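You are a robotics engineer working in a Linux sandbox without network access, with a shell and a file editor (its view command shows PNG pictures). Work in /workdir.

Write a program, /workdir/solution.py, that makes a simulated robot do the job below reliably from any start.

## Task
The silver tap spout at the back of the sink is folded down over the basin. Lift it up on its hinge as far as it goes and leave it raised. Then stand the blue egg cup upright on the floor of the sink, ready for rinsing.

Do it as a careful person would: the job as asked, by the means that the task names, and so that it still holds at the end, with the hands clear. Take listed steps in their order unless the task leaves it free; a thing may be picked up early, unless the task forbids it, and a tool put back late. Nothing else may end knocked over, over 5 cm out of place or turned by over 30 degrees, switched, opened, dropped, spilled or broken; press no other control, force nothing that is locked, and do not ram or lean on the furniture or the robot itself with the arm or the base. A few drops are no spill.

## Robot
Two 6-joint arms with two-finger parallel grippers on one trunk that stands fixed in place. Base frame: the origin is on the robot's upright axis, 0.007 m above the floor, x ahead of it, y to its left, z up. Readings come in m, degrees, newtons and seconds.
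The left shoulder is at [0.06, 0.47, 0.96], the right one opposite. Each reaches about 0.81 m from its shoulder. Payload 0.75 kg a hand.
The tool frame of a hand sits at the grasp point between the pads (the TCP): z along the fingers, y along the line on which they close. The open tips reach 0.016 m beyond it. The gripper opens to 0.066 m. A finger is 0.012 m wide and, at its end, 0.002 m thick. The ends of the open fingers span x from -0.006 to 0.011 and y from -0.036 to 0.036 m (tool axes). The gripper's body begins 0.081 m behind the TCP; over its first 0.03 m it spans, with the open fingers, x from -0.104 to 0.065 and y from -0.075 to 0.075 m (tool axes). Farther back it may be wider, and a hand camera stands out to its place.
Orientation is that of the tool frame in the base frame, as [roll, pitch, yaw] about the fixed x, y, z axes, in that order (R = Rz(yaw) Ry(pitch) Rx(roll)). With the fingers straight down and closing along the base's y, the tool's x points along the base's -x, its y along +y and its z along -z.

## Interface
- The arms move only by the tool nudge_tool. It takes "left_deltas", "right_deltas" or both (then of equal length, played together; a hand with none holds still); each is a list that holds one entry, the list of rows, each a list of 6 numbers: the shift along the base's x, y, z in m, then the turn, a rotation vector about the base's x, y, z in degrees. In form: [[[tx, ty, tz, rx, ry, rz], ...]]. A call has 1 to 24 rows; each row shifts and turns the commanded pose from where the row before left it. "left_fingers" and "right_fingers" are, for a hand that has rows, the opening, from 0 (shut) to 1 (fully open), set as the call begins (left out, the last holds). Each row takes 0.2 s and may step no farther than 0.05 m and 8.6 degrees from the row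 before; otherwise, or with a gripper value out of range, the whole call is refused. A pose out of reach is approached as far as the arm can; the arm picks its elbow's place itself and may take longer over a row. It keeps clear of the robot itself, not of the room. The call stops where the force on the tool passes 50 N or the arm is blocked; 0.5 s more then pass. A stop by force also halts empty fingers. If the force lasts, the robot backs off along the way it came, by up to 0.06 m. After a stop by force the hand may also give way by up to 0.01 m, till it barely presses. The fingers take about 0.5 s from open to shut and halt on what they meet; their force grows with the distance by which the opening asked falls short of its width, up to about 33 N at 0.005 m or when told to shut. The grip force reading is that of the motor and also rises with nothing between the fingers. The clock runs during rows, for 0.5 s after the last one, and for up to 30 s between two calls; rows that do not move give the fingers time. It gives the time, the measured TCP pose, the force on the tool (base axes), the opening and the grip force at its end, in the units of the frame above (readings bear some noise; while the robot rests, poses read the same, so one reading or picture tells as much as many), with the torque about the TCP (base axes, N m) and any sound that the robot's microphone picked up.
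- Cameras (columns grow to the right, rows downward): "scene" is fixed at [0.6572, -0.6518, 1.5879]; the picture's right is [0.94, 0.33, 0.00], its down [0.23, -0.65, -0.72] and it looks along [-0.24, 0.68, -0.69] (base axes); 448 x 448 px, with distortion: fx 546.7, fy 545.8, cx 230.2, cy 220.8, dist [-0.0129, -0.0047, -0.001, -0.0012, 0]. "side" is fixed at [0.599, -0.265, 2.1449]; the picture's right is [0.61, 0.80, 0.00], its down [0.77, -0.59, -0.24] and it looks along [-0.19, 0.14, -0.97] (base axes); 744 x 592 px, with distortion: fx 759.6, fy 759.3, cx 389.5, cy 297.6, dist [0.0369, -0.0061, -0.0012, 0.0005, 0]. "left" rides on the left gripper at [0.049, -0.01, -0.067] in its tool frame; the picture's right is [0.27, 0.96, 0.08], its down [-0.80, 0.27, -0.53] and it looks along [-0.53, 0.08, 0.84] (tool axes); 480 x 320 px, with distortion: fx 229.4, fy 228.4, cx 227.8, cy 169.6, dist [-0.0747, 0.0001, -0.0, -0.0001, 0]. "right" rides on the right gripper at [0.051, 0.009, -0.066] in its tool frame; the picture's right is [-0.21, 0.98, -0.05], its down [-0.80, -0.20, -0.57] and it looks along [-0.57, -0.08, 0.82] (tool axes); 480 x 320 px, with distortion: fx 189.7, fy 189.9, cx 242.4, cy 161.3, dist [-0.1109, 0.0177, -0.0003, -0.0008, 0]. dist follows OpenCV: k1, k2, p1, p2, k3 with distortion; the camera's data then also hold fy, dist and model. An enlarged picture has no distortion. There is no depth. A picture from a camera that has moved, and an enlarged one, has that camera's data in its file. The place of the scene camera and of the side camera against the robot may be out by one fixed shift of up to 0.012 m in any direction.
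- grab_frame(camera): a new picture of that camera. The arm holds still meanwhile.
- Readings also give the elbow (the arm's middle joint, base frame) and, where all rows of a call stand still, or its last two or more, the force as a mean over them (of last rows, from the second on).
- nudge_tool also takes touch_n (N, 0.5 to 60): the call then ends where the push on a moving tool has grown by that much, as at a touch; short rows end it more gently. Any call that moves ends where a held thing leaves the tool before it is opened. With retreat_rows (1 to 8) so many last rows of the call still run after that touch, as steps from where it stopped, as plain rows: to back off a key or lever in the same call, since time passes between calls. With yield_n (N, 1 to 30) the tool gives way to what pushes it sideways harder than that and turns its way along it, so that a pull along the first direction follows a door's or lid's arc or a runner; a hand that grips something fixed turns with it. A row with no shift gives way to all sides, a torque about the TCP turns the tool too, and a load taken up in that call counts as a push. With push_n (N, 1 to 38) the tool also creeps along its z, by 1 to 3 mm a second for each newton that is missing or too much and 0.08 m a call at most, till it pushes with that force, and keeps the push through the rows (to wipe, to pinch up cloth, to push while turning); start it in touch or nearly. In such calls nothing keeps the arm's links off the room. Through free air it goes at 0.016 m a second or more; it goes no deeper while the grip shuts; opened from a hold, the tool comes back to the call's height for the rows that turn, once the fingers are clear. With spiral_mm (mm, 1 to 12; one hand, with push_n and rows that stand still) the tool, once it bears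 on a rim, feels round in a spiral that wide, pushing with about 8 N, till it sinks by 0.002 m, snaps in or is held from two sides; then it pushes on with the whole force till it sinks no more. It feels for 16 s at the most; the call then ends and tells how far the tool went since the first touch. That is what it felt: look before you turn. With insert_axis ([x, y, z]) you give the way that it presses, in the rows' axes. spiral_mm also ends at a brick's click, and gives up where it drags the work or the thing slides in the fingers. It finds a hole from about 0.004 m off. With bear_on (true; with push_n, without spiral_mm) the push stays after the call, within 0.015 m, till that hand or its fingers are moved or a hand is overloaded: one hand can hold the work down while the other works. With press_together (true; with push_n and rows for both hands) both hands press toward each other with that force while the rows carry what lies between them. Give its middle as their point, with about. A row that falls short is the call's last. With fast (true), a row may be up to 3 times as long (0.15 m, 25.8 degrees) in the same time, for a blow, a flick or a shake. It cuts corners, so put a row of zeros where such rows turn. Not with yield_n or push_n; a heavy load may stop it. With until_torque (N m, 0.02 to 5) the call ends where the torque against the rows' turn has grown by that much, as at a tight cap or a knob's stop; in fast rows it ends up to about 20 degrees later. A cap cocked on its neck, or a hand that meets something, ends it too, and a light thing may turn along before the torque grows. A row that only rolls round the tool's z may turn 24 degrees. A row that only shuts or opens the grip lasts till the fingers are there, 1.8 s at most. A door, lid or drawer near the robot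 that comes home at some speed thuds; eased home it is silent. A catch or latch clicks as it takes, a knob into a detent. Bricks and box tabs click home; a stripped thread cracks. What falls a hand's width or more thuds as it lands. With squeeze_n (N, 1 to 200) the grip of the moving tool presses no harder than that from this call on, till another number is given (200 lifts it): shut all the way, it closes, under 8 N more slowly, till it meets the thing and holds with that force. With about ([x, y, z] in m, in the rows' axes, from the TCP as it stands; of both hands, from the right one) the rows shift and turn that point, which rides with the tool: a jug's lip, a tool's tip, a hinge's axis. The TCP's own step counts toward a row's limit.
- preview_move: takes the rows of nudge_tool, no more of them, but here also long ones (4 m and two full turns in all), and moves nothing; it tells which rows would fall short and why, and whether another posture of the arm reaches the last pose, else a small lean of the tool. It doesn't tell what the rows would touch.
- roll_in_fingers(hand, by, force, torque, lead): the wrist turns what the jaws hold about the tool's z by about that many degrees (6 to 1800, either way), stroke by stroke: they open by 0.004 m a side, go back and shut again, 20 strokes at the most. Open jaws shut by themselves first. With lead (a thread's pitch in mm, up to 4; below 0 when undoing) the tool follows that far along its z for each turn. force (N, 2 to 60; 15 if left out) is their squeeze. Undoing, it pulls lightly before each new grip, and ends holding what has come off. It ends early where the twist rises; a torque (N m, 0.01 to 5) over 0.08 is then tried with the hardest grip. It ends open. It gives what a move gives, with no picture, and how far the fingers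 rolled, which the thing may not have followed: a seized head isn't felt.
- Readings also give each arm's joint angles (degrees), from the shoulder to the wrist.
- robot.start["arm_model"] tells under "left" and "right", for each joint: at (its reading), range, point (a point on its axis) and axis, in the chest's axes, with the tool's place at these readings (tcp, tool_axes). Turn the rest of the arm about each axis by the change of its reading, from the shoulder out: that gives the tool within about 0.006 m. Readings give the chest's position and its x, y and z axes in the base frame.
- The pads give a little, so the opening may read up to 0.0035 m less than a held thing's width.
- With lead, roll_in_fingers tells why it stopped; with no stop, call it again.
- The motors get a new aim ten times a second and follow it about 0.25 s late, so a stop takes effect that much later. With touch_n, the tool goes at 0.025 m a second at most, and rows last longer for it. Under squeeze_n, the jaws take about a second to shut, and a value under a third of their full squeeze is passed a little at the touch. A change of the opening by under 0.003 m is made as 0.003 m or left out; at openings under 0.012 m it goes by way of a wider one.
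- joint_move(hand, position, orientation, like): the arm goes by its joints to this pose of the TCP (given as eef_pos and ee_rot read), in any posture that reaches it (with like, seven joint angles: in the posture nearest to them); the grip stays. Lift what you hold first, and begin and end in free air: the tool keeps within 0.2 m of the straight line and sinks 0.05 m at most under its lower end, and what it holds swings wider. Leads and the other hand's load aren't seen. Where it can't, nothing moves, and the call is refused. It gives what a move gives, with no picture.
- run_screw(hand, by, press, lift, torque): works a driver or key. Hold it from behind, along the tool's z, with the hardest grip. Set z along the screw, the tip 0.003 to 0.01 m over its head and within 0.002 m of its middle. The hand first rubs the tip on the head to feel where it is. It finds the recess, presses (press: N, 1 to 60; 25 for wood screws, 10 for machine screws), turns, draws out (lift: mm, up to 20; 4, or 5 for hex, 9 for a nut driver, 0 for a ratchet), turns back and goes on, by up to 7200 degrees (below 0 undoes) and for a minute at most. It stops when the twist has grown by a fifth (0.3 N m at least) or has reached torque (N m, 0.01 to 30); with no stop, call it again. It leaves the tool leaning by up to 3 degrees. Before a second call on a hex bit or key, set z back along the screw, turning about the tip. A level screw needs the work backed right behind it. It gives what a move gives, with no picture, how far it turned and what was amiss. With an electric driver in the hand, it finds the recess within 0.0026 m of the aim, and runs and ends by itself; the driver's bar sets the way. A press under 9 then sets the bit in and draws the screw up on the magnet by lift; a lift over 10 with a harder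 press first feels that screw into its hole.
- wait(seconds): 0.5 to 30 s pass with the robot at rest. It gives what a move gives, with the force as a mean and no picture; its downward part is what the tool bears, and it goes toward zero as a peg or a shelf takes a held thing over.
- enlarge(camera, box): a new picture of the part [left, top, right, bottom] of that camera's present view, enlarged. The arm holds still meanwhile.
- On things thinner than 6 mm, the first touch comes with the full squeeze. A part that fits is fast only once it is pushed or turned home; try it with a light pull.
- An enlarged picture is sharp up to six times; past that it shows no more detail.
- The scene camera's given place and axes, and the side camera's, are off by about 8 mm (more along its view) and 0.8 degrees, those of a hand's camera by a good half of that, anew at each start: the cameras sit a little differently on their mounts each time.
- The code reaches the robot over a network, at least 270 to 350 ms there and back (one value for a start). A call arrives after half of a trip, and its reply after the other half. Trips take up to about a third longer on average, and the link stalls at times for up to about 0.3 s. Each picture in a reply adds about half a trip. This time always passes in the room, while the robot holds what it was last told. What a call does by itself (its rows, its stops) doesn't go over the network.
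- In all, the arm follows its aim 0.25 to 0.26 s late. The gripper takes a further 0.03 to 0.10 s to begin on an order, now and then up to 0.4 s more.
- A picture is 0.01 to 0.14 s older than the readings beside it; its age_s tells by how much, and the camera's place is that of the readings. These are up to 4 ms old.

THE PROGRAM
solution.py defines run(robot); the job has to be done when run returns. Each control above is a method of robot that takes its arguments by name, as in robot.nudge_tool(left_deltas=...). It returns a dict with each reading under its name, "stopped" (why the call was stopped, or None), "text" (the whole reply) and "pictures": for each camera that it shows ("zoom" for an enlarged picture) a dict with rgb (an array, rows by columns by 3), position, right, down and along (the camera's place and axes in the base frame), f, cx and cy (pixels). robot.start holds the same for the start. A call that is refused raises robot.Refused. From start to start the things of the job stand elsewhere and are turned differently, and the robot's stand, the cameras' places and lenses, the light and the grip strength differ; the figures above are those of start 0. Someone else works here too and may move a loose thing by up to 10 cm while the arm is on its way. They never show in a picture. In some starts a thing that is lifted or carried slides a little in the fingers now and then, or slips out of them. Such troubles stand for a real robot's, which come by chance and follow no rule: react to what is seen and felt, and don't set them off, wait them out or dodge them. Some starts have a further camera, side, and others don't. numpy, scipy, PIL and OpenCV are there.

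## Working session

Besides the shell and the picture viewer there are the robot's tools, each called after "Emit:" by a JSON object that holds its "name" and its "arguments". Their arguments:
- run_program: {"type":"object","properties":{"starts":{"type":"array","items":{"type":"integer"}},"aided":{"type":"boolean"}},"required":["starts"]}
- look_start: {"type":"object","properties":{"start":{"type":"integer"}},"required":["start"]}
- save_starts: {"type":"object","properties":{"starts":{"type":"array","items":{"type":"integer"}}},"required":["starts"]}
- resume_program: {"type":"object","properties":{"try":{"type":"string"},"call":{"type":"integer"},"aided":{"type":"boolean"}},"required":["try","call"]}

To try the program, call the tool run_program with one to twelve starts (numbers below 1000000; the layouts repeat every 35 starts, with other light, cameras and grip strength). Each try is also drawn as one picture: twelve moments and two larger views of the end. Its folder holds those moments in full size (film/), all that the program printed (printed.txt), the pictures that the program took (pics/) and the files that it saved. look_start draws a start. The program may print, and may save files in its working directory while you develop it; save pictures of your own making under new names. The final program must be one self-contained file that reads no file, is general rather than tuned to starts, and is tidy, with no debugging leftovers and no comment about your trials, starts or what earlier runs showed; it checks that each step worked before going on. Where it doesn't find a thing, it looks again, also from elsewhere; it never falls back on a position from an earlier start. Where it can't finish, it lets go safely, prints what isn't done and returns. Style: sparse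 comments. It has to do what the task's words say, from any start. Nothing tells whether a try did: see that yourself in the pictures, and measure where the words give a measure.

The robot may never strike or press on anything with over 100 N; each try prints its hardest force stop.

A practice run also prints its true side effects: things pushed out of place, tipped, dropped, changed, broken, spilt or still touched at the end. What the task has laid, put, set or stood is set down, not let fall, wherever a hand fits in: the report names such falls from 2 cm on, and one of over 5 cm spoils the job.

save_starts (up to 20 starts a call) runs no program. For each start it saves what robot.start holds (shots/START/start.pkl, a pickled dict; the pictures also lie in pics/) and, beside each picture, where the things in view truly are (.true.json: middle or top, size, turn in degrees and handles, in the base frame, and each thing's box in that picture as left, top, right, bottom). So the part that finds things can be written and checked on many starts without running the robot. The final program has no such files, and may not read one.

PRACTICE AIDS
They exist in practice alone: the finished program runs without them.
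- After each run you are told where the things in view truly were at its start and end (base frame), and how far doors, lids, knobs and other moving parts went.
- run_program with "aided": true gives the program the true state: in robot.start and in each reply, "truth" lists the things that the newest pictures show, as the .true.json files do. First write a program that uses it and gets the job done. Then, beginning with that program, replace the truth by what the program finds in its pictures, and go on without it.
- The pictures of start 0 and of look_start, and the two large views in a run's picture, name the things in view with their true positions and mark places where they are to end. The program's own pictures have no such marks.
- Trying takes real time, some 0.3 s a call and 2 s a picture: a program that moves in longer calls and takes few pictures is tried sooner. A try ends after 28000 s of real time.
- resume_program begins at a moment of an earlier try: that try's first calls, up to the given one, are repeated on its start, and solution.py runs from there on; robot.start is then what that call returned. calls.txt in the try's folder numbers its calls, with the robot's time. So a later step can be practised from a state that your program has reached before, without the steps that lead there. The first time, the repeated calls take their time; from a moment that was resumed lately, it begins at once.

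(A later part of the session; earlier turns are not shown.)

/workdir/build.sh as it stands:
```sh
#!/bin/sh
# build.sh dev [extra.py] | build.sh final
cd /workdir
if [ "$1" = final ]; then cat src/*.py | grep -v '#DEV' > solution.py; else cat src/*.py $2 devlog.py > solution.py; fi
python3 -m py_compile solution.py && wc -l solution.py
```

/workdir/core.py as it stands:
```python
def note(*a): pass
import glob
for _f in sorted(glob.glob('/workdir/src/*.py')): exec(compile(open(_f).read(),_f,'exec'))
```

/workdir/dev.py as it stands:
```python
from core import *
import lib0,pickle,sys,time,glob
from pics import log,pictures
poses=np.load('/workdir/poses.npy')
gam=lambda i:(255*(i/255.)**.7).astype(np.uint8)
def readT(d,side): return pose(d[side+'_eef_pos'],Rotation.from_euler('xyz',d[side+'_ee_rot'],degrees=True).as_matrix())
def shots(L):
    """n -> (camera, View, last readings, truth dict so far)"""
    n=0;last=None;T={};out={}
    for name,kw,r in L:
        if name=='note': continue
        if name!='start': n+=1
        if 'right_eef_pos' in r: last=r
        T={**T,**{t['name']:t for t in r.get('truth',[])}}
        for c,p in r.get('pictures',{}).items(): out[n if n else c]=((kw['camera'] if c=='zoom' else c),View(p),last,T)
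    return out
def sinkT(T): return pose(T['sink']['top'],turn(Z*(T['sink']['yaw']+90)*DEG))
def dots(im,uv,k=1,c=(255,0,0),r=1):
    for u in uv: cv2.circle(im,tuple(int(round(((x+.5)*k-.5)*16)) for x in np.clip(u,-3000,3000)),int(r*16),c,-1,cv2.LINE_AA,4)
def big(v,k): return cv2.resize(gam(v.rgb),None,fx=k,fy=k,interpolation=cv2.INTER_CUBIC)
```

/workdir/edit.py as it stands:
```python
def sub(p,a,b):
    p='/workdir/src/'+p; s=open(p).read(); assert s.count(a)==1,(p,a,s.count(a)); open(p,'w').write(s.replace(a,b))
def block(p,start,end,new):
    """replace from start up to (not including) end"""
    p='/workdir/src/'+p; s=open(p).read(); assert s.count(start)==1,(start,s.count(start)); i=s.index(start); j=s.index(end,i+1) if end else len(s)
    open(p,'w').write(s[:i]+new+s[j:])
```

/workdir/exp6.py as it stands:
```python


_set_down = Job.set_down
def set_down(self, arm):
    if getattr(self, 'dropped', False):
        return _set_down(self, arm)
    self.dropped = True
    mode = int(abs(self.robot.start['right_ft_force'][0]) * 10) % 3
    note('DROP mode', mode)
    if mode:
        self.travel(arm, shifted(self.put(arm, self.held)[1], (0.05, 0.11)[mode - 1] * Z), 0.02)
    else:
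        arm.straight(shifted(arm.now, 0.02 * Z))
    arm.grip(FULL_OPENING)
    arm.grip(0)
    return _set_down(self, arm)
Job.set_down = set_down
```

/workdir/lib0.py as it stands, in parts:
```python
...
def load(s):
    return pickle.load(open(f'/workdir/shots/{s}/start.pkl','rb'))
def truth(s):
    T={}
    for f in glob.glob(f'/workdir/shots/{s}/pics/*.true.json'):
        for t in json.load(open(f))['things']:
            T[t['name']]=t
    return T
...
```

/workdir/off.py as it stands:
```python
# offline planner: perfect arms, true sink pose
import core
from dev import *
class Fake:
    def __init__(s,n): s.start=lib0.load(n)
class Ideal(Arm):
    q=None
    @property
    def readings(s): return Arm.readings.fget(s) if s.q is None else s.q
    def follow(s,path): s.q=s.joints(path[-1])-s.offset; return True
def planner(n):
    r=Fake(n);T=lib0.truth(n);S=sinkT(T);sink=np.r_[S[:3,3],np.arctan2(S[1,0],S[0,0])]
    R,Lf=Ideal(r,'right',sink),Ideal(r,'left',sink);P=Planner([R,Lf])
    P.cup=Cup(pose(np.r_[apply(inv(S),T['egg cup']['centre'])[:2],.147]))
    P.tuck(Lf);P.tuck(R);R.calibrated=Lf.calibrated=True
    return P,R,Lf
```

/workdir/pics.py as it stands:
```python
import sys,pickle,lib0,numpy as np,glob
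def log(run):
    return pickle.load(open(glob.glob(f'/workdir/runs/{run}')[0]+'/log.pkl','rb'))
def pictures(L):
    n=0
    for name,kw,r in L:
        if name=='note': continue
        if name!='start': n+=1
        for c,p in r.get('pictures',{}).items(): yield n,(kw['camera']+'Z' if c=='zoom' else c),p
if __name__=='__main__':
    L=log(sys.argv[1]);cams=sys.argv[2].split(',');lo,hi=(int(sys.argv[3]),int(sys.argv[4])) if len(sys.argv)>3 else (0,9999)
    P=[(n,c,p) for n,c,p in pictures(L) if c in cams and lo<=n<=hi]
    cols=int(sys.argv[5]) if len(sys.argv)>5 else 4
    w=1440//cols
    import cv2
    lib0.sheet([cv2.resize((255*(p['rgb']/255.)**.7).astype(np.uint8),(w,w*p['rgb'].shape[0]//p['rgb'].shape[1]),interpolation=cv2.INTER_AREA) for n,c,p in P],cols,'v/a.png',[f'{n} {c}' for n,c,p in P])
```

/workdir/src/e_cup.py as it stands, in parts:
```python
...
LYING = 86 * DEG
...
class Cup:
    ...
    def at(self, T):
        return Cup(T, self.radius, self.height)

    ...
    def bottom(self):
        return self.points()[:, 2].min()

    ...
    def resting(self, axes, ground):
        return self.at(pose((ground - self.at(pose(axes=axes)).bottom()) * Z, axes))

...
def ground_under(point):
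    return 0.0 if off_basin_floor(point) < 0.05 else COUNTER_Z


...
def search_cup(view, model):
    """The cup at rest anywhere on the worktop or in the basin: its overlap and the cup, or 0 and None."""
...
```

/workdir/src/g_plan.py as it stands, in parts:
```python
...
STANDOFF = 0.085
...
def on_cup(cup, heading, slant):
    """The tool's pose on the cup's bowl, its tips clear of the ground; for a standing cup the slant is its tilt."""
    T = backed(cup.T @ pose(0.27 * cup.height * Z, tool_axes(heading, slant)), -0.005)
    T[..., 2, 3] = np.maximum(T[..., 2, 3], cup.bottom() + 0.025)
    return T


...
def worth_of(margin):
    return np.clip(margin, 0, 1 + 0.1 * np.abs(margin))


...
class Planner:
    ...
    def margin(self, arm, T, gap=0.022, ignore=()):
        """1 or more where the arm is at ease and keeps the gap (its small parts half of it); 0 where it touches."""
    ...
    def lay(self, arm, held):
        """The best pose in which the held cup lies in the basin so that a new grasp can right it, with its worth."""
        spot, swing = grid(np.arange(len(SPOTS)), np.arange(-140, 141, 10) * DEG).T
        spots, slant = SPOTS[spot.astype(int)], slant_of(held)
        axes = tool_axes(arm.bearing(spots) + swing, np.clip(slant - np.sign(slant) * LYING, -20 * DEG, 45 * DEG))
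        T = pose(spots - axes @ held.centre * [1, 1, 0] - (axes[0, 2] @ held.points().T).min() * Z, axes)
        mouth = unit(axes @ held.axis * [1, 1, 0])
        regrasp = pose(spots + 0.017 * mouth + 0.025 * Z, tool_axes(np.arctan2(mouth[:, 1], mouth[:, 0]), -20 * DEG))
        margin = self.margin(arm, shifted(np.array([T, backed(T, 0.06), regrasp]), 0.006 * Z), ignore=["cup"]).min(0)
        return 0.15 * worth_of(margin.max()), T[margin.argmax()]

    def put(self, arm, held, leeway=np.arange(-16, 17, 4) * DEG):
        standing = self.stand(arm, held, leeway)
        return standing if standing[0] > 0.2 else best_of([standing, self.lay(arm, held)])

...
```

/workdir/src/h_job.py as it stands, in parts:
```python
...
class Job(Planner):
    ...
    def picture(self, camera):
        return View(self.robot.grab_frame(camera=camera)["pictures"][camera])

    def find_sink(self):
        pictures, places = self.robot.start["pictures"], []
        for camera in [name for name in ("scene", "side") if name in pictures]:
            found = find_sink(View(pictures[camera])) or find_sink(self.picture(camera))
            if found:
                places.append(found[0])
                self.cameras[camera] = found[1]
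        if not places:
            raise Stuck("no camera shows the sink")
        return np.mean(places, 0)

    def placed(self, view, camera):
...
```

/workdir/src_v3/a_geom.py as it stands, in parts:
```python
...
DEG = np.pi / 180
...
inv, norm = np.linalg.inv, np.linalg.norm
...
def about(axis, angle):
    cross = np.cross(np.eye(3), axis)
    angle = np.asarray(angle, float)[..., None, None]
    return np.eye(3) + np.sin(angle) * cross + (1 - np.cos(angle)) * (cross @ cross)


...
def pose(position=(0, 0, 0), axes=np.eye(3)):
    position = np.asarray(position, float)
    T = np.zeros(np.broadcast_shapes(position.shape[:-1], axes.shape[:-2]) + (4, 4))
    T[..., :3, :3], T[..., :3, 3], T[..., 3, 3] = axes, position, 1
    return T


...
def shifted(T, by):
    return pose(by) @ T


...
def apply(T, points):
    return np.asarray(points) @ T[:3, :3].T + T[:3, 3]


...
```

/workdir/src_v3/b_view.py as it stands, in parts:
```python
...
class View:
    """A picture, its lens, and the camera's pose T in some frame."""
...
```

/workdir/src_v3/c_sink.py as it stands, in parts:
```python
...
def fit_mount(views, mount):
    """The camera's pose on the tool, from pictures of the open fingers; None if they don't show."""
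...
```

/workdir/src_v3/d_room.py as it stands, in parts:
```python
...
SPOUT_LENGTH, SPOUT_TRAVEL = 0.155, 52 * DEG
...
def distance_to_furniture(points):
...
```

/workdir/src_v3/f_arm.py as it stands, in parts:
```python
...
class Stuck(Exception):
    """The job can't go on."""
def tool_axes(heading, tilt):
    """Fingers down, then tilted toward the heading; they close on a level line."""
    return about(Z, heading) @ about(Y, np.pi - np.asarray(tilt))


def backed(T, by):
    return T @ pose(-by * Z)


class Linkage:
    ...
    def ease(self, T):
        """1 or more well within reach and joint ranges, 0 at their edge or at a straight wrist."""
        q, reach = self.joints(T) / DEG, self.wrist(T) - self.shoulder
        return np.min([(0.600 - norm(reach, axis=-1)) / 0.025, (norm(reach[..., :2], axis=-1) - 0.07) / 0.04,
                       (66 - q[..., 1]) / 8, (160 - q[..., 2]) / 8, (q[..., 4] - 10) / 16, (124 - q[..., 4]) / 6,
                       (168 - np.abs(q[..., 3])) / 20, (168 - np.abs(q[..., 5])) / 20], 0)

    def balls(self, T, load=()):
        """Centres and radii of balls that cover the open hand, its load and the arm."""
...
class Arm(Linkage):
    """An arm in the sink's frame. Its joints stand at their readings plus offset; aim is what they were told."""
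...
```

```bash
cd /workdir && cat > t.py <<'E'
from off import *
for n,xy,ax in((15,[.02,.09],about(Y,np.pi)),(29,[-.04,-.07],about(Y,np.pi)),(29,[.07,.02],about(Z,-72*DEG)@about(Y,LYING)),(19,[-.16,.21],about(Z,128*DEG)@about(Y,LYING))):
    P,R,L=planner(n);P.spout=SPOUT_TRAVEL
    c=Cup(pose()).resting(ax,ground_under(np.r_[xy,0]));P.cup=c.at(shifted(c.T,np.r_[xy,0]));o=[]
    for s in list(range(-165,-44,15))+list(range(45,181,15)):
        T=on_cup(P.cup,np.arange(0,360,7.5)*DEG,s*DEG)
        m=P.margin(R,np.array([T,backed(T,STANDOFF),shifted(T,.04*Z)]),ignore=['cup']);k=m.min(0).argmax()
        if m[0,k]>-.3:o.append(f'{s}:{m[:,k].round(1)} {P.put(R,P.cup.at(inv(T[k])@P.cup.T))[0]:.2f}')
    print(n,*o,sep=' | ')
E
python3 t.py
```

```text
15 | -150:[0.7 1.9 1.1] 0.00 | -135:[0.5 0.5 0.7] 0.00 | -120:[-0.1  0.4  0.5] 0.00 | 135:[0.6 1.  1.1] 0.00 | 150:[0.6 1.3 1. ] 0.00
29 | -165:[0.7 1.9 1.3] 0.00 | -150:[0.7 1.6 1.2] 0.00 | -135:[0.5 0.9 0.9] 0.00 | -120:[-0.1 -0.3  0.4] 0.00 | 135:[0.3 0.4 0.7] 0.00 | 150:[0.9 1.1 1.3] 0.00 | 165:[0.8 1.8 2.1] 0.00 | 180:[0.7 1.6 1.2] 0.00
29 | -105:[-0.2  0.9  0.6] 0.06 | -90:[-0.1  1.8  0.6] 0.17 | -75:[-0.1  0.9  0.5] 0.17 | -60:[-0.3 -0.2  0.4] 0.17 | 75:[-0.1  0.8  0.5] 0.55 | 90:[-0.1  1.8  0.6] 0.22 | 105:[-0.2  0.9  0.6] 0.17
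19 | -150:[0.1 0.5 0.1] 0.02 | -135:[-0.1  1.4  0.6] 0.02 | 120:[-0.2 -0.1 -0.6] 0.00 | 135:[-0.1  0.3 -0.1] 0.00 | 150:[-0.3  0.5  0.1] 0.00
```

```bash
cd /workdir && python3 - <<'E'
from edit import *
block('g_plan.py','        regrasp = pose(','    def put(','''        regrasp = pose(spots + 0.017 * mouth + 0.025 * Z, tool_axes(np.arctan2(mouth[:, 1], mouth[:, 0]), -14 * DEG))
        margins = self.margin(arm, shifted(np.array([T, backed(T, 0.06), regrasp]), 0.005 * Z), ignore=["cup"])
        margin = np.minimum(margins[:2].min(0), margins[2].clip(0.2))
        return 0.3 * worth_of(margin.max()), T[np.argmax(margin + 0.05 * margins[0])]

''')
sub('g_plan.py','standing[0] > 0.2 else','standing[0] > 0.35 else')
E
python3 fallen.py 0 14 > /tmp/a & python3 fallen.py 1 14 > /tmp/b; wait; cat /tmp/a /tmp/b; cat seq.py
```

```text
29 upside [-0.04 -0.07] -174 [m0.85 s150 p0.06 lean105] [m0.61 s105 p0.33 lean86] [m0.84 s70 p0.80 lean10] ok 5s
9 counter [-0.18  0.25] -168 [m0.24 s40 p1.12 lean0] ok 1s
26 upside [-0.06  0.08] 15 [m0.99 s150 p0.06 lean105] [m0.69 s105 p0.33 lean86] [m0.80 s50 p1.11 lean0] ok 6s
9 upside [-0.02  0.11] 173 [m0.43 s135 p0.06 lean90] [m0.86 s-120 p0.06 lean100] [m0.49 s-90 p0.21 lean86] [m0.55 s70 p0.76 lean10] ok 8s
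25 counter [-0.09  0.23] 26 [m0.49 s-120 p0.09 lean100] [m0.13 s-90 p0.34 lean86] [m0.84 s70 p0.80 lean10] ok 5s
24 upside [-0.07  0.08] 103 [m0.23 s150 p0.06 lean105] [m0.69 s105 p0.17 lean86] [m0.80 s75 p0.55 lean15] ok 5s
31 upside [-0.05 -0.07] -34 [m0.27 s-150 p0.06 lean130] [m0.69 s105 p0.23 lean86] [m0.43 s70 p0.80 lean10] ok 5s
26 counter [-0.14  0.22] 46 [m0.34 s65 p0.85 lean9] ok 2s
26 counter [-0.14  0.26] 0 [m0.39 s60 p0.90 lean8] ok 3s
1 basin [0.02 0.11] 162 NOGRASP 0s
0 basin [0.05 0.01] 11 [m0.69 s105 p0.33 lean86] [m0.84 s70 p0.80 lean10] ok 4s
26 upside [ 0.08 -0.06] 82 [m0.71 s-150 p0.06 lean130] [m0.69 s-75 p0.33 lean86] [m0.65 s50 p1.10 lean4] ok 6s
12 basin [0.09 0.09] 116 NOGRASP 0s
8 basin [-0.05  0.07] 152 NOGRASP 0s
16 basin [ 0.08 -0.05] 162 [m1.00 s55 p1.09 lean4] ok 2s
8 basin [-0.01  0.08] -33 [m0.07 s-105 p0.06 lean86] [m0.69 s105 p0.17 lean86] [m0.30 s70 p0.75 lean10] ok 5s
4 basin [-0.01 -0.05] -35 [m0.33 s75 p0.55 lean15] ok 2s
31 basin [-0.04  0.06] -79 [m1.00 s55 p1.10 lean4] ok 2s
17 basin [0.09 0.1 ] 81 NOGRASP 0s
10 basin [-0.04 -0.05] 169 [m0.75 s-90 p0.23 lean86] [m0.75 s75 p0.55 lean15] ok 3s
15 upside [0.02 0.09] -166 [m0.62 s135 p0.06 lean90] [m0.57 s105 p0.19 lean86] [m0.78 s75 p0.55 lean15] ok 5s
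28 basin [0.06 0.02] 4 [m0.41 s105 p0.33 lean86] [m0.80 s75 p0.55 lean15] ok 3s
2 upside [ 0.05 -0.04] 109 [m0.99 s150 p0.06 lean105] [m0.69 s105 p0.33 lean86] [m0.65 s50 p1.11 lean0] ok 6s
21 basin [-0.09  0.04] 79 NOGRASP 0s
14 counter [-0.15  0.22] 50 [m0.25 s75 p0.68 lean11] ok 2s
29 counter [-0.08  0.22] -6 [m0.29 s135 p0.06 lean90] [m0.69 s105 p0.33 lean86] [m0.84 s70 p0.80 lean10] ok 5s
33 counter [-0.09  0.24] -92 [m0.73 s35 p1.10 lean4] ok 2s
23 upside [-0.05  0.08] -157 [m0.58 s-150 p0.06 lean130] [m0.69 s105 p0.18 lean86] [m0.71 s90 p0.33 lean86] [m0.80 s75 p0.55 lean15] ok 7s
from off import *
import multiprocessing as mp
def f(s):
    M=[]
    core.note=lambda *a: M.append(min(a[2])) if a[0]=='  route' else None
    P,R,Lf=planner(s);c0=P.cup.centre;o=[]
    try:
        for a in (0,25,52):
            P.spout=a*DEG;T=P.below_spout(R);P.travel(R,backed(T,.06));R.follow([backed(under_spout(48*DEG,T[:3,:3]),.06)]);P.spout=SPOUT_TRAVEL;P.tuck(R)
        o.append(f'({min(M):.1f})')
        for dx in (-.05,0,.05,.075,.1):
            P.cup=Cup(pose([max(c0[0]+dx,-.2),c0[1] if not dx else .25,.147]))
            t=time.time();w,G=P.grasp(R);t=time.time()-t;o.append(f'{w:.1f}')
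            if w>.15:
                P.travel(R,backed(G,STANDOFF));R.follow([shifted(G,.028*Z)]);P.cup,P.held=None,P.cup.at(inv(G)@P.cup.T)
                sl=np.arctan2(-P.held.axis[0],-P.held.axis[2]);w2,S=P.stand(R,P.held);P.travel(R,shifted(S,.035*Z))
                P.cup,P.held=P.held.at(S@P.held.T),None;R.follow([backed(S,.07)]);P.tuck(R)
        o.append(f'({min(M):.1f})')
    except Stuck as e: o.append(str(e))
    return f'{s}: '+' '.join(o)+(f' t{t:.1f}' if s<2 else '')+';'
print(*mp.Pool(2).map(f,range(35)))
```

```bash
cd /workdir && sed -i 's/P.stand(R,P.held)/P.put(R,P.held)/' seq.py && time python3 seq.py && ./build.sh dev exp6.py
```

```text
0: (-0.1) 1.2 1.2 1.2 1.2 1.2 (-0.1) t1.0; 1: (0.0) 1.2 1.2 1.2 1.3 1.3 (0.0) t0.7; 2: (1.0) 1.2 1.2 1.2 1.2 1.2 (1.0); 3: (0.8) 1.2 1.2 1.2 1.0 0.7 (0.8); 4: (0.8) 1.2 1.2 1.2 1.3 1.1 (0.8); 5: (0.8) 1.2 1.3 0.6 0.4 0.2 (0.3); 6: (0.2) 1.2 1.2 1.2 0.9 0.6 (0.2); 7: (0.8) 1.2 1.2 1.2 1.2 1.2 (0.8); 8: (0.8) 1.2 1.2 1.3 1.1 0.8 (0.8); 9: (0.8) 1.2 1.2 1.1 0.7 0.5 (0.6); 10: (0.3) 1.2 1.2 0.7 0.6 0.4 (0.3); 11: (0.8) 1.2 1.1 0.6 0.3 0.1 (0.6); 12: (0.8) 1.2 1.2 1.1 0.8 0.4 (0.8); 13: (0.2) 1.2 1.2 1.0 0.7 0.5 (0.2); 14: (1.2) 1.2 1.2 1.2 1.2 1.2 (1.0); 15: (0.8) 1.2 1.2 1.2 1.2 1.0 (0.8); 16: (0.3) 1.2 1.2 1.2 1.0 0.8 (0.3); 17: (0.2) 1.2 1.2 1.2 1.2 1.2 (0.2); 18: (0.8) 1.2 1.3 0.7 0.5 0.1 (0.6); 19: (0.5) 1.2 1.2 1.2 0.8 0.6 (0.5); 20: (0.8) 1.2 1.2 1.3 1.0 0.8 (0.8); 21: (0.8) 1.2 1.3 0.6 0.1 0.0 (0.8); 22: (0.8) 1.0 0.9 0.5 0.3 0.1 (0.4); 23: (0.8) 1.2 1.2 0.9 0.7 0.4 (0.6); 24: (0.8) 1.2 1.2 0.8 0.7 0.5 (0.6); 25: (0.9) 1.2 1.2 1.2 1.2 0.8 (0.9); 26: (1.2) 1.1 1.1 1.1 1.1 1.2 (0.8); 27: (0.9) 1.2 1.2 1.2 1.2 1.3 (0.9); 28: (0.8) 1.2 1.2 0.9 0.4 0.3 (0.5); 29: (0.8) 1.2 1.2 1.2 1.2 1.3 (0.8); 30: (0.9) 1.2 1.2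 1.2 1.2 1.2 (0.9); 31: (0.4) 1.2 1.2 0.8 0.5 0.1 (0.4); 32: (0.9) 1.2 1.2 1.2 0.9 0.6 (0.9); 33: (0.8) 1.2 1.2 1.2 1.2 1.2 (0.8); 34: (0.8) 1.2 1.2 1.2 0.9 0.6 (0.7);
1283 solution.py
real	2m39.038s
user	4m42.029s
sys	0m3.362s
```

Emit:
{"name": "run_program", "arguments": {"starts": [50,51,52]}}

```text
start 50: the program ran to its end; ended at 171 s after 92 calls; force stops 0; side effects: egg cup tipped; egg cup was dropped, not set down; egg cup was let fall 11 cm into its place; picture: runs/020_start50/film.png
truly, at the start (base frame, m): tap spout middle [0.668, -0.146, 0.894], turned to 52.0 degrees (shut 0.0, open 52.0); egg cup middle [0.345, 0.103, 0.9], turned 131.0 degrees; sink top [0.543, -0.121, 0.754], turned -87.0 degrees; right igniter button middle [0.435, 0.266, 0.867], slid to -0.0 (shut 0.0, open 0.003); right hob knob middle [0.415, 0.301, 0.867], turned to 0.0 degrees (shut 0.0, open 150.0); hand shower middle [0.698, 0.021, 0.922], turned -87.0 degrees
truly, at the end (base frame, m): tap spout middle [0.703, -0.144, 0.968], turned to 0.0 degrees (shut 0.0, open 52.0); egg cup middle [0.624, -0.018, 0.776], turned 164.0 degrees; sink top [0.543, -0.121, 0.754], turned -87.0 degrees; left hob knob middle [0.405, 0.475, 0.867], turned to 0.0 degrees (shut 0.0, open 150.0); left igniter button middle [0.421, 0.512, 0.867], slid to -0.0 (shut 0.0, open 0.003); right hob knob middle [0.415, 0.301, 0.867], turned to 0.0 degrees (shut 0.0, open 150.0); right igniter button middle [0.435, 0.266, 0.867], slid to -0.0 (shut 0.0, open 0.003); pan support middle [0.561, 0.397, 0.892], turned -87.0 degrees
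truly, parts that move: tap spout turns from 0 (shut) to 52 (open) degrees: 52 at the start, -0 to 52 on the way, 0 at the end; right igniter button slides from 0 (shut) to 3 (open) mm: -0 at the start, -0 to -0 on the way, -0 at the end; right hob knob turns from 0 (shut) to 150 (open) degrees: 0 at the start, 0 to 0 on the way, 0 at the end; left hob knob turns from 0 (shut) to 150 (open) degrees: 0 at the start, 0 to 0 on the way, 0 at the end; left igniter button slides from 0 (shut) to 3 (open) mm: -0 at the start, -0 to -0 on the way, -0 at the end; cutlery drawer slides from 0 (shut) to 310 (open) mm: 0 at the start, 0 to 0 on the way, 0 at the end; shower valve knob turns from 0 (shut) to 90 (open) degrees: 0 at the start, 0 to 0 on the way, 0 at the end; tap knob turns from 0 (shut) to 90 (open) degrees: -0 at the start, -0 to -0 on the way, -0 at the end
Not done: stand the egg cup in the sink, because the egg cup is out of reach.

start 51: the program ran to its end; ended at 238 s after 132 calls; force stops 0; side effects: none; picture: runs/020_start51/film.png
truly, at the start (base frame, m): tap spout middle [0.666, -0.174, 0.902], turned to 52.0 degrees (shut 0.0, open 52.0); egg cup middle [0.37, 0.103, 0.908], turned -132.0 degrees; sink top [0.545, -0.137, 0.762], turned -93.0 degrees; right igniter button middle [0.477, 0.26, 0.875], slid to -0.0 (shut 0.0, open 0.003); right hob knob middle [0.46, 0.296, 0.875], turned to 0.0 degrees (shut 0.0, open 150.0)
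truly, at the end (base frame, m): tap spout middle [0.701, -0.175, 0.977], turned to 0.0 degrees (shut 0.0, open 52.0); egg cup middle [0.526, -0.074, 0.792], turned 10.0 degrees; sink top [0.545, -0.137, 0.762], turned -93.0 degrees; right hob knob middle [0.46, 0.296, 0.875], turned to 0.0 degrees (shut 0.0, open 150.0); right igniter button middle [0.477, 0.26, 0.875], slid to -0.0 (shut 0.0, open 0.003)
truly, parts that move: tap spout turns from 0 (shut) to 52 (open) degrees: 52 at the start, -0 to 52 on the way, 0 at the end; right igniter button slides from 0 (shut) to 3 (open) mm: -0 at the start, -0 to -0 on the way, -0 at the end; right hob knob turns from 0 (shut) to 150 (open) degrees: 0 at the start, 0 to 0 on the way, 0 at the end; cutlery drawer slides from 0 (shut) to 310 (open) mm: 0 at the start, 0 to 0 on the way, 0 at the end; shower valve knob turns from 0 (shut) to 90 (open) degrees: 0 at the start, 0 to 0 on the way, 0 at the end; tap knob turns from 0 (shut) to 90 (open) degrees: -0 at the start, -0 to -0 on the way, -0 at the end; left hob knob turns from 0 (shut) to 150 (open) degrees: 0 at the start, 0 to 0 on the way, 0 at the end; upper sink cupboard door turns from 0 (shut) to 100 (open) degrees: -0 at the start, -0 to -0 on the way, -0 at the end
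Done: the spout is raised and the egg cup stands in the sink.

start 52: the program ran to its end; ended at 135 s after 75 calls; force stops 0; side effects: egg cup tipped; egg cup was dropped, not set down; egg cup was let fall 12 cm into its place; picture: runs/020_start52/film.png
truly, at the start (base frame, m): tap spout middle [0.651, -0.173, 0.904], turned to 52.0 degrees (shut 0.0, open 52.0); egg cup middle [0.351, 0.066, 0.913], turned 49.0 degrees; sink top [0.526, -0.145, 0.764], turned -88.0 degrees; right igniter button middle [0.428, 0.245, 0.877], slid to -0.0 (shut 0.0, open 0.003); right hob knob middle [0.409, 0.28, 0.877], turned to 0.0 degrees (shut 0.0, open 150.0); sink plug middle [0.537, -0.15, 0.772], turned -113.0 degrees; plug chain middle [0.609, -0.195, 0.788]; hand shower middle [0.685, -0.007, 0.931], turned -88.0 degrees; cutlery drawer middle [0.473, -0.159, 0.683], slid to 0.0 (shut 0.0, open 0.31); tap knob middle [0.744, -0.241, 0.906], turned to -0.0 degrees (shut 0.0, open 90.0)
truly, at the end (base frame, m): tap spout middle [0.686, -0.172, 0.978], turned to 0.0 degrees (shut 0.0, open 52.0); egg cup middle [0.602, -0.036, 0.786], turned 124.0 degrees; sink top [0.526, -0.145, 0.764], turned -88.0 degrees; left hob knob middle [0.403, 0.455, 0.877], turned to 0.0 degrees (shut 0.0, open 150.0); left igniter button middle [0.42, 0.491, 0.877], slid to -0.0 (shut 0.0, open 0.003); right hob knob middle [0.409, 0.28, 0.877], turned to 0.0 degrees (shut 0.0, open 150.0); wire clip middle [0.505, 0.433, 0.873], turned -88.0 degrees; right igniter button middle [0.428, 0.245, 0.877], slid to -0.0 (shut 0.0, open 0.003); pan support middle [0.557, 0.372, 0.902], turned -88.0 degrees
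truly, parts that move: tap spout turns from 0 (shut) to 52 (open) degrees: 52 at the start, -0 to 52 on the way, 0 at the end; right igniter button slides from 0 (shut) to 3 (open) mm: -0 at the start, -0 to -0 on the way, -0 at the end; right hob knob turns from 0 (shut) to 150 (open) degrees: 0 at the start, 0 to 0 on the way, 0 at the end; cutlery drawer slides from 0 (shut) to 310 (open) mm: 0 at the start, 0 to 0 on the way, 0 at the end; tap knob turns from 0 (shut) to 90 (open) degrees: -0 at the start, -0 to -0 on the way, -0 at the end; left hob knob turns from 0 (shut) to 150 (open) degrees: 0 at the start, 0 to 0 on the way, 0 at the end; left igniter button slides from 0 (shut) to 3 (open) mm: -0 at the start, -0 to -0 on the way, -0 at the end; shower valve knob turns from 0 (shut) to 90 (open) degrees: 0 at the start, 0 to 0 on the way, 0 at the end
Not done: stand the egg cup in the sink, because the egg cup is out of reach.
```

```bash
cd /workdir && python3 sum.py 020 | cut -c1-260; for s in 50 52; do sed -n '/DROP/,$p' runs/020_start$s/notes.txt | grep 'afar' | cut -c1-80; done
python3 - <<'E'
from edit import *
sub('g_plan.py','cup.bottom() + 0.025)','cup.bottom() + 0.024 + 0.022 * np.abs(T[..., 2, 1]))')
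E
cat > t.py <<'E'
from off import *
import re
for s in (50,52):
    l=[x for x in open(f'runs/020_start{s}/notes.txt') if 'afar' in x][-1]
    c,a=[np.array(x.split(),float) for x in re.findall(r'\[(.*?)\]',l)[1:3]]
    P,R,L=planner(s%35);P.spout=SPOUT_TRAVEL
    P.cup=Cup(pose(c,about(Z,np.arctan2(a[1],a[0]))@about(Y,LYING)),.0245,.06);o=[]
    for s in list(range(-150,-29,15))+list(range(30,151,15)):
        T=on_cup(P.cup,np.arange(0,360,7.5)*DEG,s*DEG)
        m=P.margin(R,np.array([T,backed(T,STANDOFF),shifted(T,.04*Z)]),ignore=['cup']);k=m.min(0).argmax()
        C,r=R.balls(T[k]);b=(distance_to_furniture(C)-r).argmin()
        if m[0,k]>-.6:o.append(f'{s},{k*7.5}:{m[:,k].round(1)} b{b} e{R.ease(T[k]):.1f}')
    print(*o,sep=' | ')
E
python3 t.py
```

```text
50 | Not done: stand the egg cup in the sink, because the egg cup is out of reach. | seen -2,52 | arc 32 f37 end 48 | grasp 1.21,0.0 | near 0.88 | held 36°89 | low  | blockedx18 | leftx1 | [79] ODD {'heard': 'thud'}
51 | ok | seen -2,52,52 | arc 16 f4 end 47 | grasp 1.22,0.11,0.46 | near 0.86 | held 40°96 -76°86 -75°79 -75°77 73°98 18°82 15°92 15°93 | low 2.7,0.7
52 | Not done: stand the egg cup in the sink, because the egg cup is out of reach. | seen 2,53 | arc 19 f3 end 48 | grasp 1.22,0.0 | near 0.88 | held 37°97 | low  | [62] ODD {'heard': 'thud'}
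[90] cup afar 0.94 [0.0876 0.1006 0.0203] [0.35 0.93 0.06] 0.048359641079519164 
[73] cup afar 0.95 [0.0802 0.1079 0.0193] [0.79 0.61 0.07] 0.04785001572692238 0
```

```bash
cd /workdir; cat lib0.py | head -20; cat dev.py
```

```text
import pickle, json, glob, numpy as np, cv2
def load(s):
    return pickle.load(open(f'/workdir/shots/{s}/start.pkl','rb'))
def truth(s):
    T={}
    for f in glob.glob(f'/workdir/shots/{s}/pics/*.true.json'):
        for t in json.load(open(f))['things']:
            T[t['name']]=t
    return T
def sheet(ims, cols, path, labels=None, size=None):
    if size: ims=[cv2.resize(i,size,interpolation=cv2.INTER_AREA if size[0]<i.shape[1] else cv2.INTER_CUBIC) for i in ims]
    h=max(i.shape[0] for i in ims); w=max(i.shape[1] for i in ims)
    rows=(len(ims)+cols-1)//cols
    S=np.zeros((rows*h,cols*w,3),np.uint8)
    for n,i in enumerate(ims):
        i=np.ascontiguousarray(i).copy()
        if labels is not None: cv2.putText(i,str(labels[n]),(4,16),0,0.55,(255,255,0),1,cv2.LINE_AA)
        S[n//cols*h:n//cols*h+i.shape[0],n%cols*w:n%cols*w+i.shape[1]]=i
    cv2.imwrite(path,S[...,::-1])
def Rz(a):
from core import *
import lib0,pickle,sys,time,glob
from pics import log,pictures
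poses=np.load('/workdir/poses.npy')
gam=lambda i:(255*(i/255.)**.7).astype(np.uint8)
def readT(d,side): return pose(d[side+'_eef_pos'],Rotation.from_euler('xyz',d[side+'_ee_rot'],degrees=True).as_matrix())
def shots(L):
    """n -> (camera, View, last readings, truth dict so far)"""
    n=0;last=None;T={};out={}
    for name,kw,r in L:
        if name=='note': continue
        if name!='start': n+=1
        if 'right_eef_pos' in r: last=r
        T={**T,**{t['name']:t for t in r.get('truth',[])}}
        for c,p in r.get('pictures',{}).items(): out[n if n else c]=((kw['camera'] if c=='zoom' else c),View(p),last,T)
    return out
def sinkT(T): return pose(T['sink']['top'],turn(Z*(T['sink']['yaw']+90)*DEG))
def dots(im,uv,k=1,c=(255,0,0),r=1):
    for u in uv: cv2.circle(im,tuple(int(round(((x+.5)*k-.5)*16)) for x in np.clip(u,-3000,3000)),int(r*16),c,-1,cv2.LINE_AA,4)
def big(v,k): return cv2.resize(gam(v.rgb),None,fx=k,fy=k,interpolation=cv2.INTER_CUBIC)
```

Emit:
{"name": "save_starts", "arguments": {"starts": [1000,1001,1002,1003,1004,1005,1006,1007,1008,1009,1010,1011,1012,1013,1014,1015,1016,1017,1018,1019]}}

```text
shots/1000: start.pkl, pics/000_scene.true.json, pics/000_right.true.json, pics/000_left.true.json, pics/000_side.true.json
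shots/1001: start.pkl, pics/000_scene.true.json, pics/000_right.true.json, pics/000_left.true.json, pics/000_side.true.json
shots/1002: start.pkl, pics/000_scene.true.json, pics/000_right.true.json, pics/000_left.true.json, pics/000_side.true.json
shots/1003: start.pkl, pics/000_scene.true.json, pics/000_right.true.json, pics/000_left.true.json, pics/000_side.true.json
shots/1004: start.pkl, pics/000_scene.true.json, pics/000_right.true.json, pics/000_left.true.json, pics/000_side.true.json
shots/1005: start.pkl, pics/000_scene.true.json, pics/000_right.true.json, pics/000_left.true.json, pics/000_side.true.json
shots/1006: start.pkl, pics/000_scene.true.json, pics/000_right.true.json, pics/000_left.true.json, pics/000_side.true.json
shots/1007: start.pkl, pics/000_scene.true.json, pics/000_right.true.json, pics/000_left.true.json, pics/000_side.true.json
shots/1008: start.pkl, pics/000_scene.true.json, pics/000_right.true.json, pics/000_left.true.json, pics/000_side.true.json
shots/1009: start.pkl, pics/000_scene.true.json, pics/000_right.true.json, pics/000_left.true.json, pics/000_side.true.json
shots/1010: start.pkl, pics/000_scene.true.json, pics/000_right.true.json, pics/000_left.true.json, pics/000_side.true.json
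shots/1011: start.pkl, pics/000_scene.true.json, pics/000_right.true.json, pics/000_left.true.json, pics/000_side.true.json
shots/1012: start.pkl, pics/000_scene.true.json, pics/000_right.true.json, pics/000_left.true.json, pics/000_side.true.json
shots/1013: start.pkl, pics/000_scene.true.json, pics/000_right.true.json, pics/000_left.true.json, pics/000_side.true.json
shots/1014: start.pkl, pics/000_scene.true.json, pics/000_right.true.json, pics/000_left.true.json, pics/000_side.true.json
shots/1015: start.pkl, pics/000_scene.true.json, pics/000_right.true.json, pics/000_left.true.json, pics/000_side.true.json
shots/1016: start.pkl, pics/000_scene.true.json, pics/000_right.true.json, pics/000_left.true.json, pics/000_side.true.json
shots/1017: start.pkl, pics/000_scene.true.json, pics/000_right.true.json, pics/000_left.true.json, pics/000_side.true.json
shots/1018: start.pkl, pics/000_scene.true.json, pics/000_right.true.json, pics/000_left.true.json, pics/000_side.true.json
shots/1019: start.pkl, pics/000_scene.true.json, pics/000_right.true.json, pics/000_left.true.json, pics/000_side.true.json
```

Emit:
{"name": "save_starts", "arguments": {"starts": [1020,1021,1022,1023,1024,1025,1026,1027,1028,1029,1030,1031,1032,1033,1034,1035,1036,1037,1038,1039]}}

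```text
shots/1020: start.pkl, pics/000_scene.true.json, pics/000_right.true.json, pics/000_left.true.json, pics/000_side.true.json
shots/1021: start.pkl, pics/000_scene.true.json, pics/000_right.true.json, pics/000_left.true.json, pics/000_side.true.json
shots/1022: start.pkl, pics/000_scene.true.json, pics/000_right.true.json, pics/000_left.true.json, pics/000_side.true.json
shots/1023: start.pkl, pics/000_scene.true.json, pics/000_right.true.json, pics/000_left.true.json, pics/000_side.true.json
shots/1024: start.pkl, pics/000_scene.true.json, pics/000_right.true.json, pics/000_left.true.json, pics/000_side.true.json
shots/1025: start.pkl, pics/000_scene.true.json, pics/000_right.true.json, pics/000_left.true.json, pics/000_side.true.json
shots/1026: start.pkl, pics/000_scene.true.json, pics/000_right.true.json, pics/000_left.true.json, pics/000_side.true.json
shots/1027: start.pkl, pics/000_scene.true.json, pics/000_right.true.json, pics/000_left.true.json, pics/000_side.true.json
shots/1028: start.pkl, pics/000_scene.true.json, pics/000_right.true.json, pics/000_left.true.json, pics/000_side.true.json
shots/1029: start.pkl, pics/000_scene.true.json, pics/000_right.true.json, pics/000_left.true.json, pics/000_side.true.json
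shots/1030: start.pkl, pics/000_scene.true.json, pics/000_right.true.json, pics/000_left.true.json, pics/000_side.true.json
shots/1031: start.pkl, pics/000_scene.true.json, pics/000_right.true.json, pics/000_left.true.json, pics/000_side.true.json
shots/1032: start.pkl, pics/000_scene.true.json, pics/000_right.true.json, pics/000_left.true.json, pics/000_side.true.json
shots/1033: start.pkl, pics/000_scene.true.json, pics/000_right.true.json, pics/000_left.true.json, pics/000_side.true.json
shots/1034: start.pkl, pics/000_scene.true.json, pics/000_right.true.json, pics/000_left.true.json, pics/000_side.true.json
shots/1035: start.pkl, pics/000_scene.true.json, pics/000_right.true.json, pics/000_left.true.json, pics/000_side.true.json
shots/1036: start.pkl, pics/000_scene.true.json, pics/000_right.true.json, pics/000_left.true.json, pics/000_side.true.json
shots/1037: start.pkl, pics/000_scene.true.json, pics/000_right.true.json, pics/000_left.true.json, pics/000_side.true.json
shots/1038: start.pkl, pics/000_scene.true.json, pics/000_right.true.json, pics/000_left.true.json, pics/000_side.true.json
shots/1039: start.pkl, pics/000_scene.true.json, pics/000_right.true.json, pics/000_left.true.json, pics/000_side.true.json
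```

Emit:
{"name": "save_starts", "arguments": {"starts": [1040,1041,1042,1043,1044,1045,1046,1047,1048,1049,1050,1051,1052,1053,1054,1055,1056,1057,1058,1059]}}

```text
shots/1040: start.pkl, pics/000_scene.true.json, pics/000_right.true.json, pics/000_left.true.json, pics/000_side.true.json
shots/1041: start.pkl, pics/000_scene.true.json, pics/000_right.true.json, pics/000_left.true.json, pics/000_side.true.json
shots/1042: start.pkl, pics/000_scene.true.json, pics/000_right.true.json, pics/000_left.true.json, pics/000_side.true.json
shots/1043: start.pkl, pics/000_scene.true.json, pics/000_right.true.json, pics/000_left.true.json, pics/000_side.true.json
shots/1044: start.pkl, pics/000_scene.true.json, pics/000_right.true.json, pics/000_left.true.json, pics/000_side.true.json
shots/1045: start.pkl, pics/000_scene.true.json, pics/000_right.true.json, pics/000_left.true.json, pics/000_side.true.json
shots/1046: start.pkl, pics/000_scene.true.json, pics/000_right.true.json, pics/000_left.true.json, pics/000_side.true.json
shots/1047: start.pkl, pics/000_scene.true.json, pics/000_right.true.json, pics/000_left.true.json, pics/000_side.true.json
shots/1048: start.pkl, pics/000_scene.true.json, pics/000_right.true.json, pics/000_left.true.json, pics/000_side.true.json
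shots/1049: start.pkl, pics/000_scene.true.json, pics/000_right.true.json, pics/000_left.true.json, pics/000_side.true.json
shots/1050: start.pkl, pics/000_scene.true.json, pics/000_right.true.json, pics/000_left.true.json, pics/000_side.true.json
shots/1051: start.pkl, pics/000_scene.true.json, pics/000_right.true.json, pics/000_left.true.json, pics/000_side.true.json
shots/1052: start.pkl, pics/000_scene.true.json, pics/000_right.true.json, pics/000_left.true.json, pics/000_side.true.json
shots/1053: start.pkl, pics/000_scene.true.json, pics/000_right.true.json, pics/000_left.true.json, pics/000_side.true.json
shots/1054: start.pkl, pics/000_scene.true.json, pics/000_right.true.json, pics/000_left.true.json, pics/000_side.true.json
shots/1055: start.pkl, pics/000_scene.true.json, pics/000_right.true.json, pics/000_left.true.json, pics/000_side.true.json
shots/1056: start.pkl, pics/000_scene.true.json, pics/000_right.true.json, pics/000_left.true.json, pics/000_side.true.json
shots/1057: start.pkl, pics/000_scene.true.json, pics/000_right.true.json, pics/000_left.true.json, pics/000_side.true.json
shots/1058: start.pkl, pics/000_scene.true.json, pics/000_right.true.json, pics/000_left.true.json, pics/000_side.true.json
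shots/1059: start.pkl, pics/000_scene.true.json, pics/000_right.true.json, pics/000_left.true.json, pics/000_side.true.json
```

```bash
cd /workdir && cat > wide.py <<'E'
from dev import *
import multiprocessing as mp
def f(s):
    st=lib0.load(s);T=lib0.truth(s);S=sinkT(T);true=np.r_[S[:3,3],np.arctan2(S[1,0],S[0,0])];o={'s':s}
    for c in('scene','side','right','left'):
        r=find_sink(View(st['pictures'][c]))
        o[c]=None if r is None else (r[0]-true)*[1e3,1e3,1e3,1/DEG]
        if r and c in('scene','side') and 'egg cup' in T:
            ov,cup=search_cup(r[1],Cup(pose()))
            o[c+'cup']=(ov,norm((cup.centre-apply(inv(S),T['egg cup']['centre']))[:2]) if cup else 9)
    class F: start=st
    a=Arm(F,'right',true);o['mount']=fit_mount([View(st['pictures']['right'])],a.mount) is not None
    return o
if __name__=='__main__':
    R=mp.Pool(2).map(f,range(1000,1060));pickle.dump(R,open('wide.pkl','wb'))
    for c in('scene','side','right','left'):
        E=np.array([o[c] for o in R if o[c] is not None]);d=norm(E[:,:3],axis=1)
        print(c,len(E),'err pct',np.percentile(d,[50,90,100]).round(),'>40:',(d>40).sum(),[o['s'] for o in R if o[c] is None] if c[0]=='s' else '')
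    for c in('scenecup','sidecup'):print(c,[(o['s'],np.round(o[c],2).tolist()) for o in R if c in o and(o[c][1]>.02 or o[c][0]<.3)])
    print('no mount',[o['s'] for o in R if not o['mount']])
E
time python3 wide.py
```

```text
scene 60 err pct [13. 24. 33.] >40: 0 []
side 60 err pct [ 7. 11. 16.] >40: 0 []
right 31 err pct [ 12.  30. 499.] >40: 1 
left 52 err pct [16. 24. 41.] >40: 1 
scenecup []
sidecup [(1001, [0.1, 0.48]), (1004, [0.0, 9.0]), (1007, [0.07, 0.48]), (1010, [0.0, 9.0]), (1011, [0.12, 0.01]), (1012, [0.0, 9.0]), (1016, [0.09, 0.51]), (1019, [0.27, 0.0]), (1027, [0.26, 0.0]), (1028, [0.29, 0.01]), (1029, [0.06, 0.03]), (1032, [0.1, 0.5]), (1037, [0.0, 9.0]), (1040, [0.1, 0.02]), (1041, [0.06, 0.02]), (1047, [0.1, 0.47]), (1049, [0.25, 0.0]), (1055, [0.0, 9.0]), (1056, [0.28, 0.0])]
no mount []
real	1m16.772s
user	2m20.784s
sys	0m2.395s
```

```bash
cd /workdir && python3 - <<'E'
from edit import *
sub('h_job.py','''        if not places:
            raise Stuck("no camera shows the sink")
        return np.mean(places, 0)
''','''        if places:
            return np.mean(places, 0)
        found = find_sink(self.picture("left")) or find_sink(self.picture("right"))
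        if not found:
            raise Stuck("no camera shows the sink")
        return found[0]
''')
E
cat > exp7.py <<'E'


_full_run = run
def run(robot):
    robot.start["pictures"].pop("side", None)
    robot.start["pictures"].pop("scene", None)
    _full_run(robot)
E
./build.sh dev exp7.py
```

```text
1276 solution.py
```

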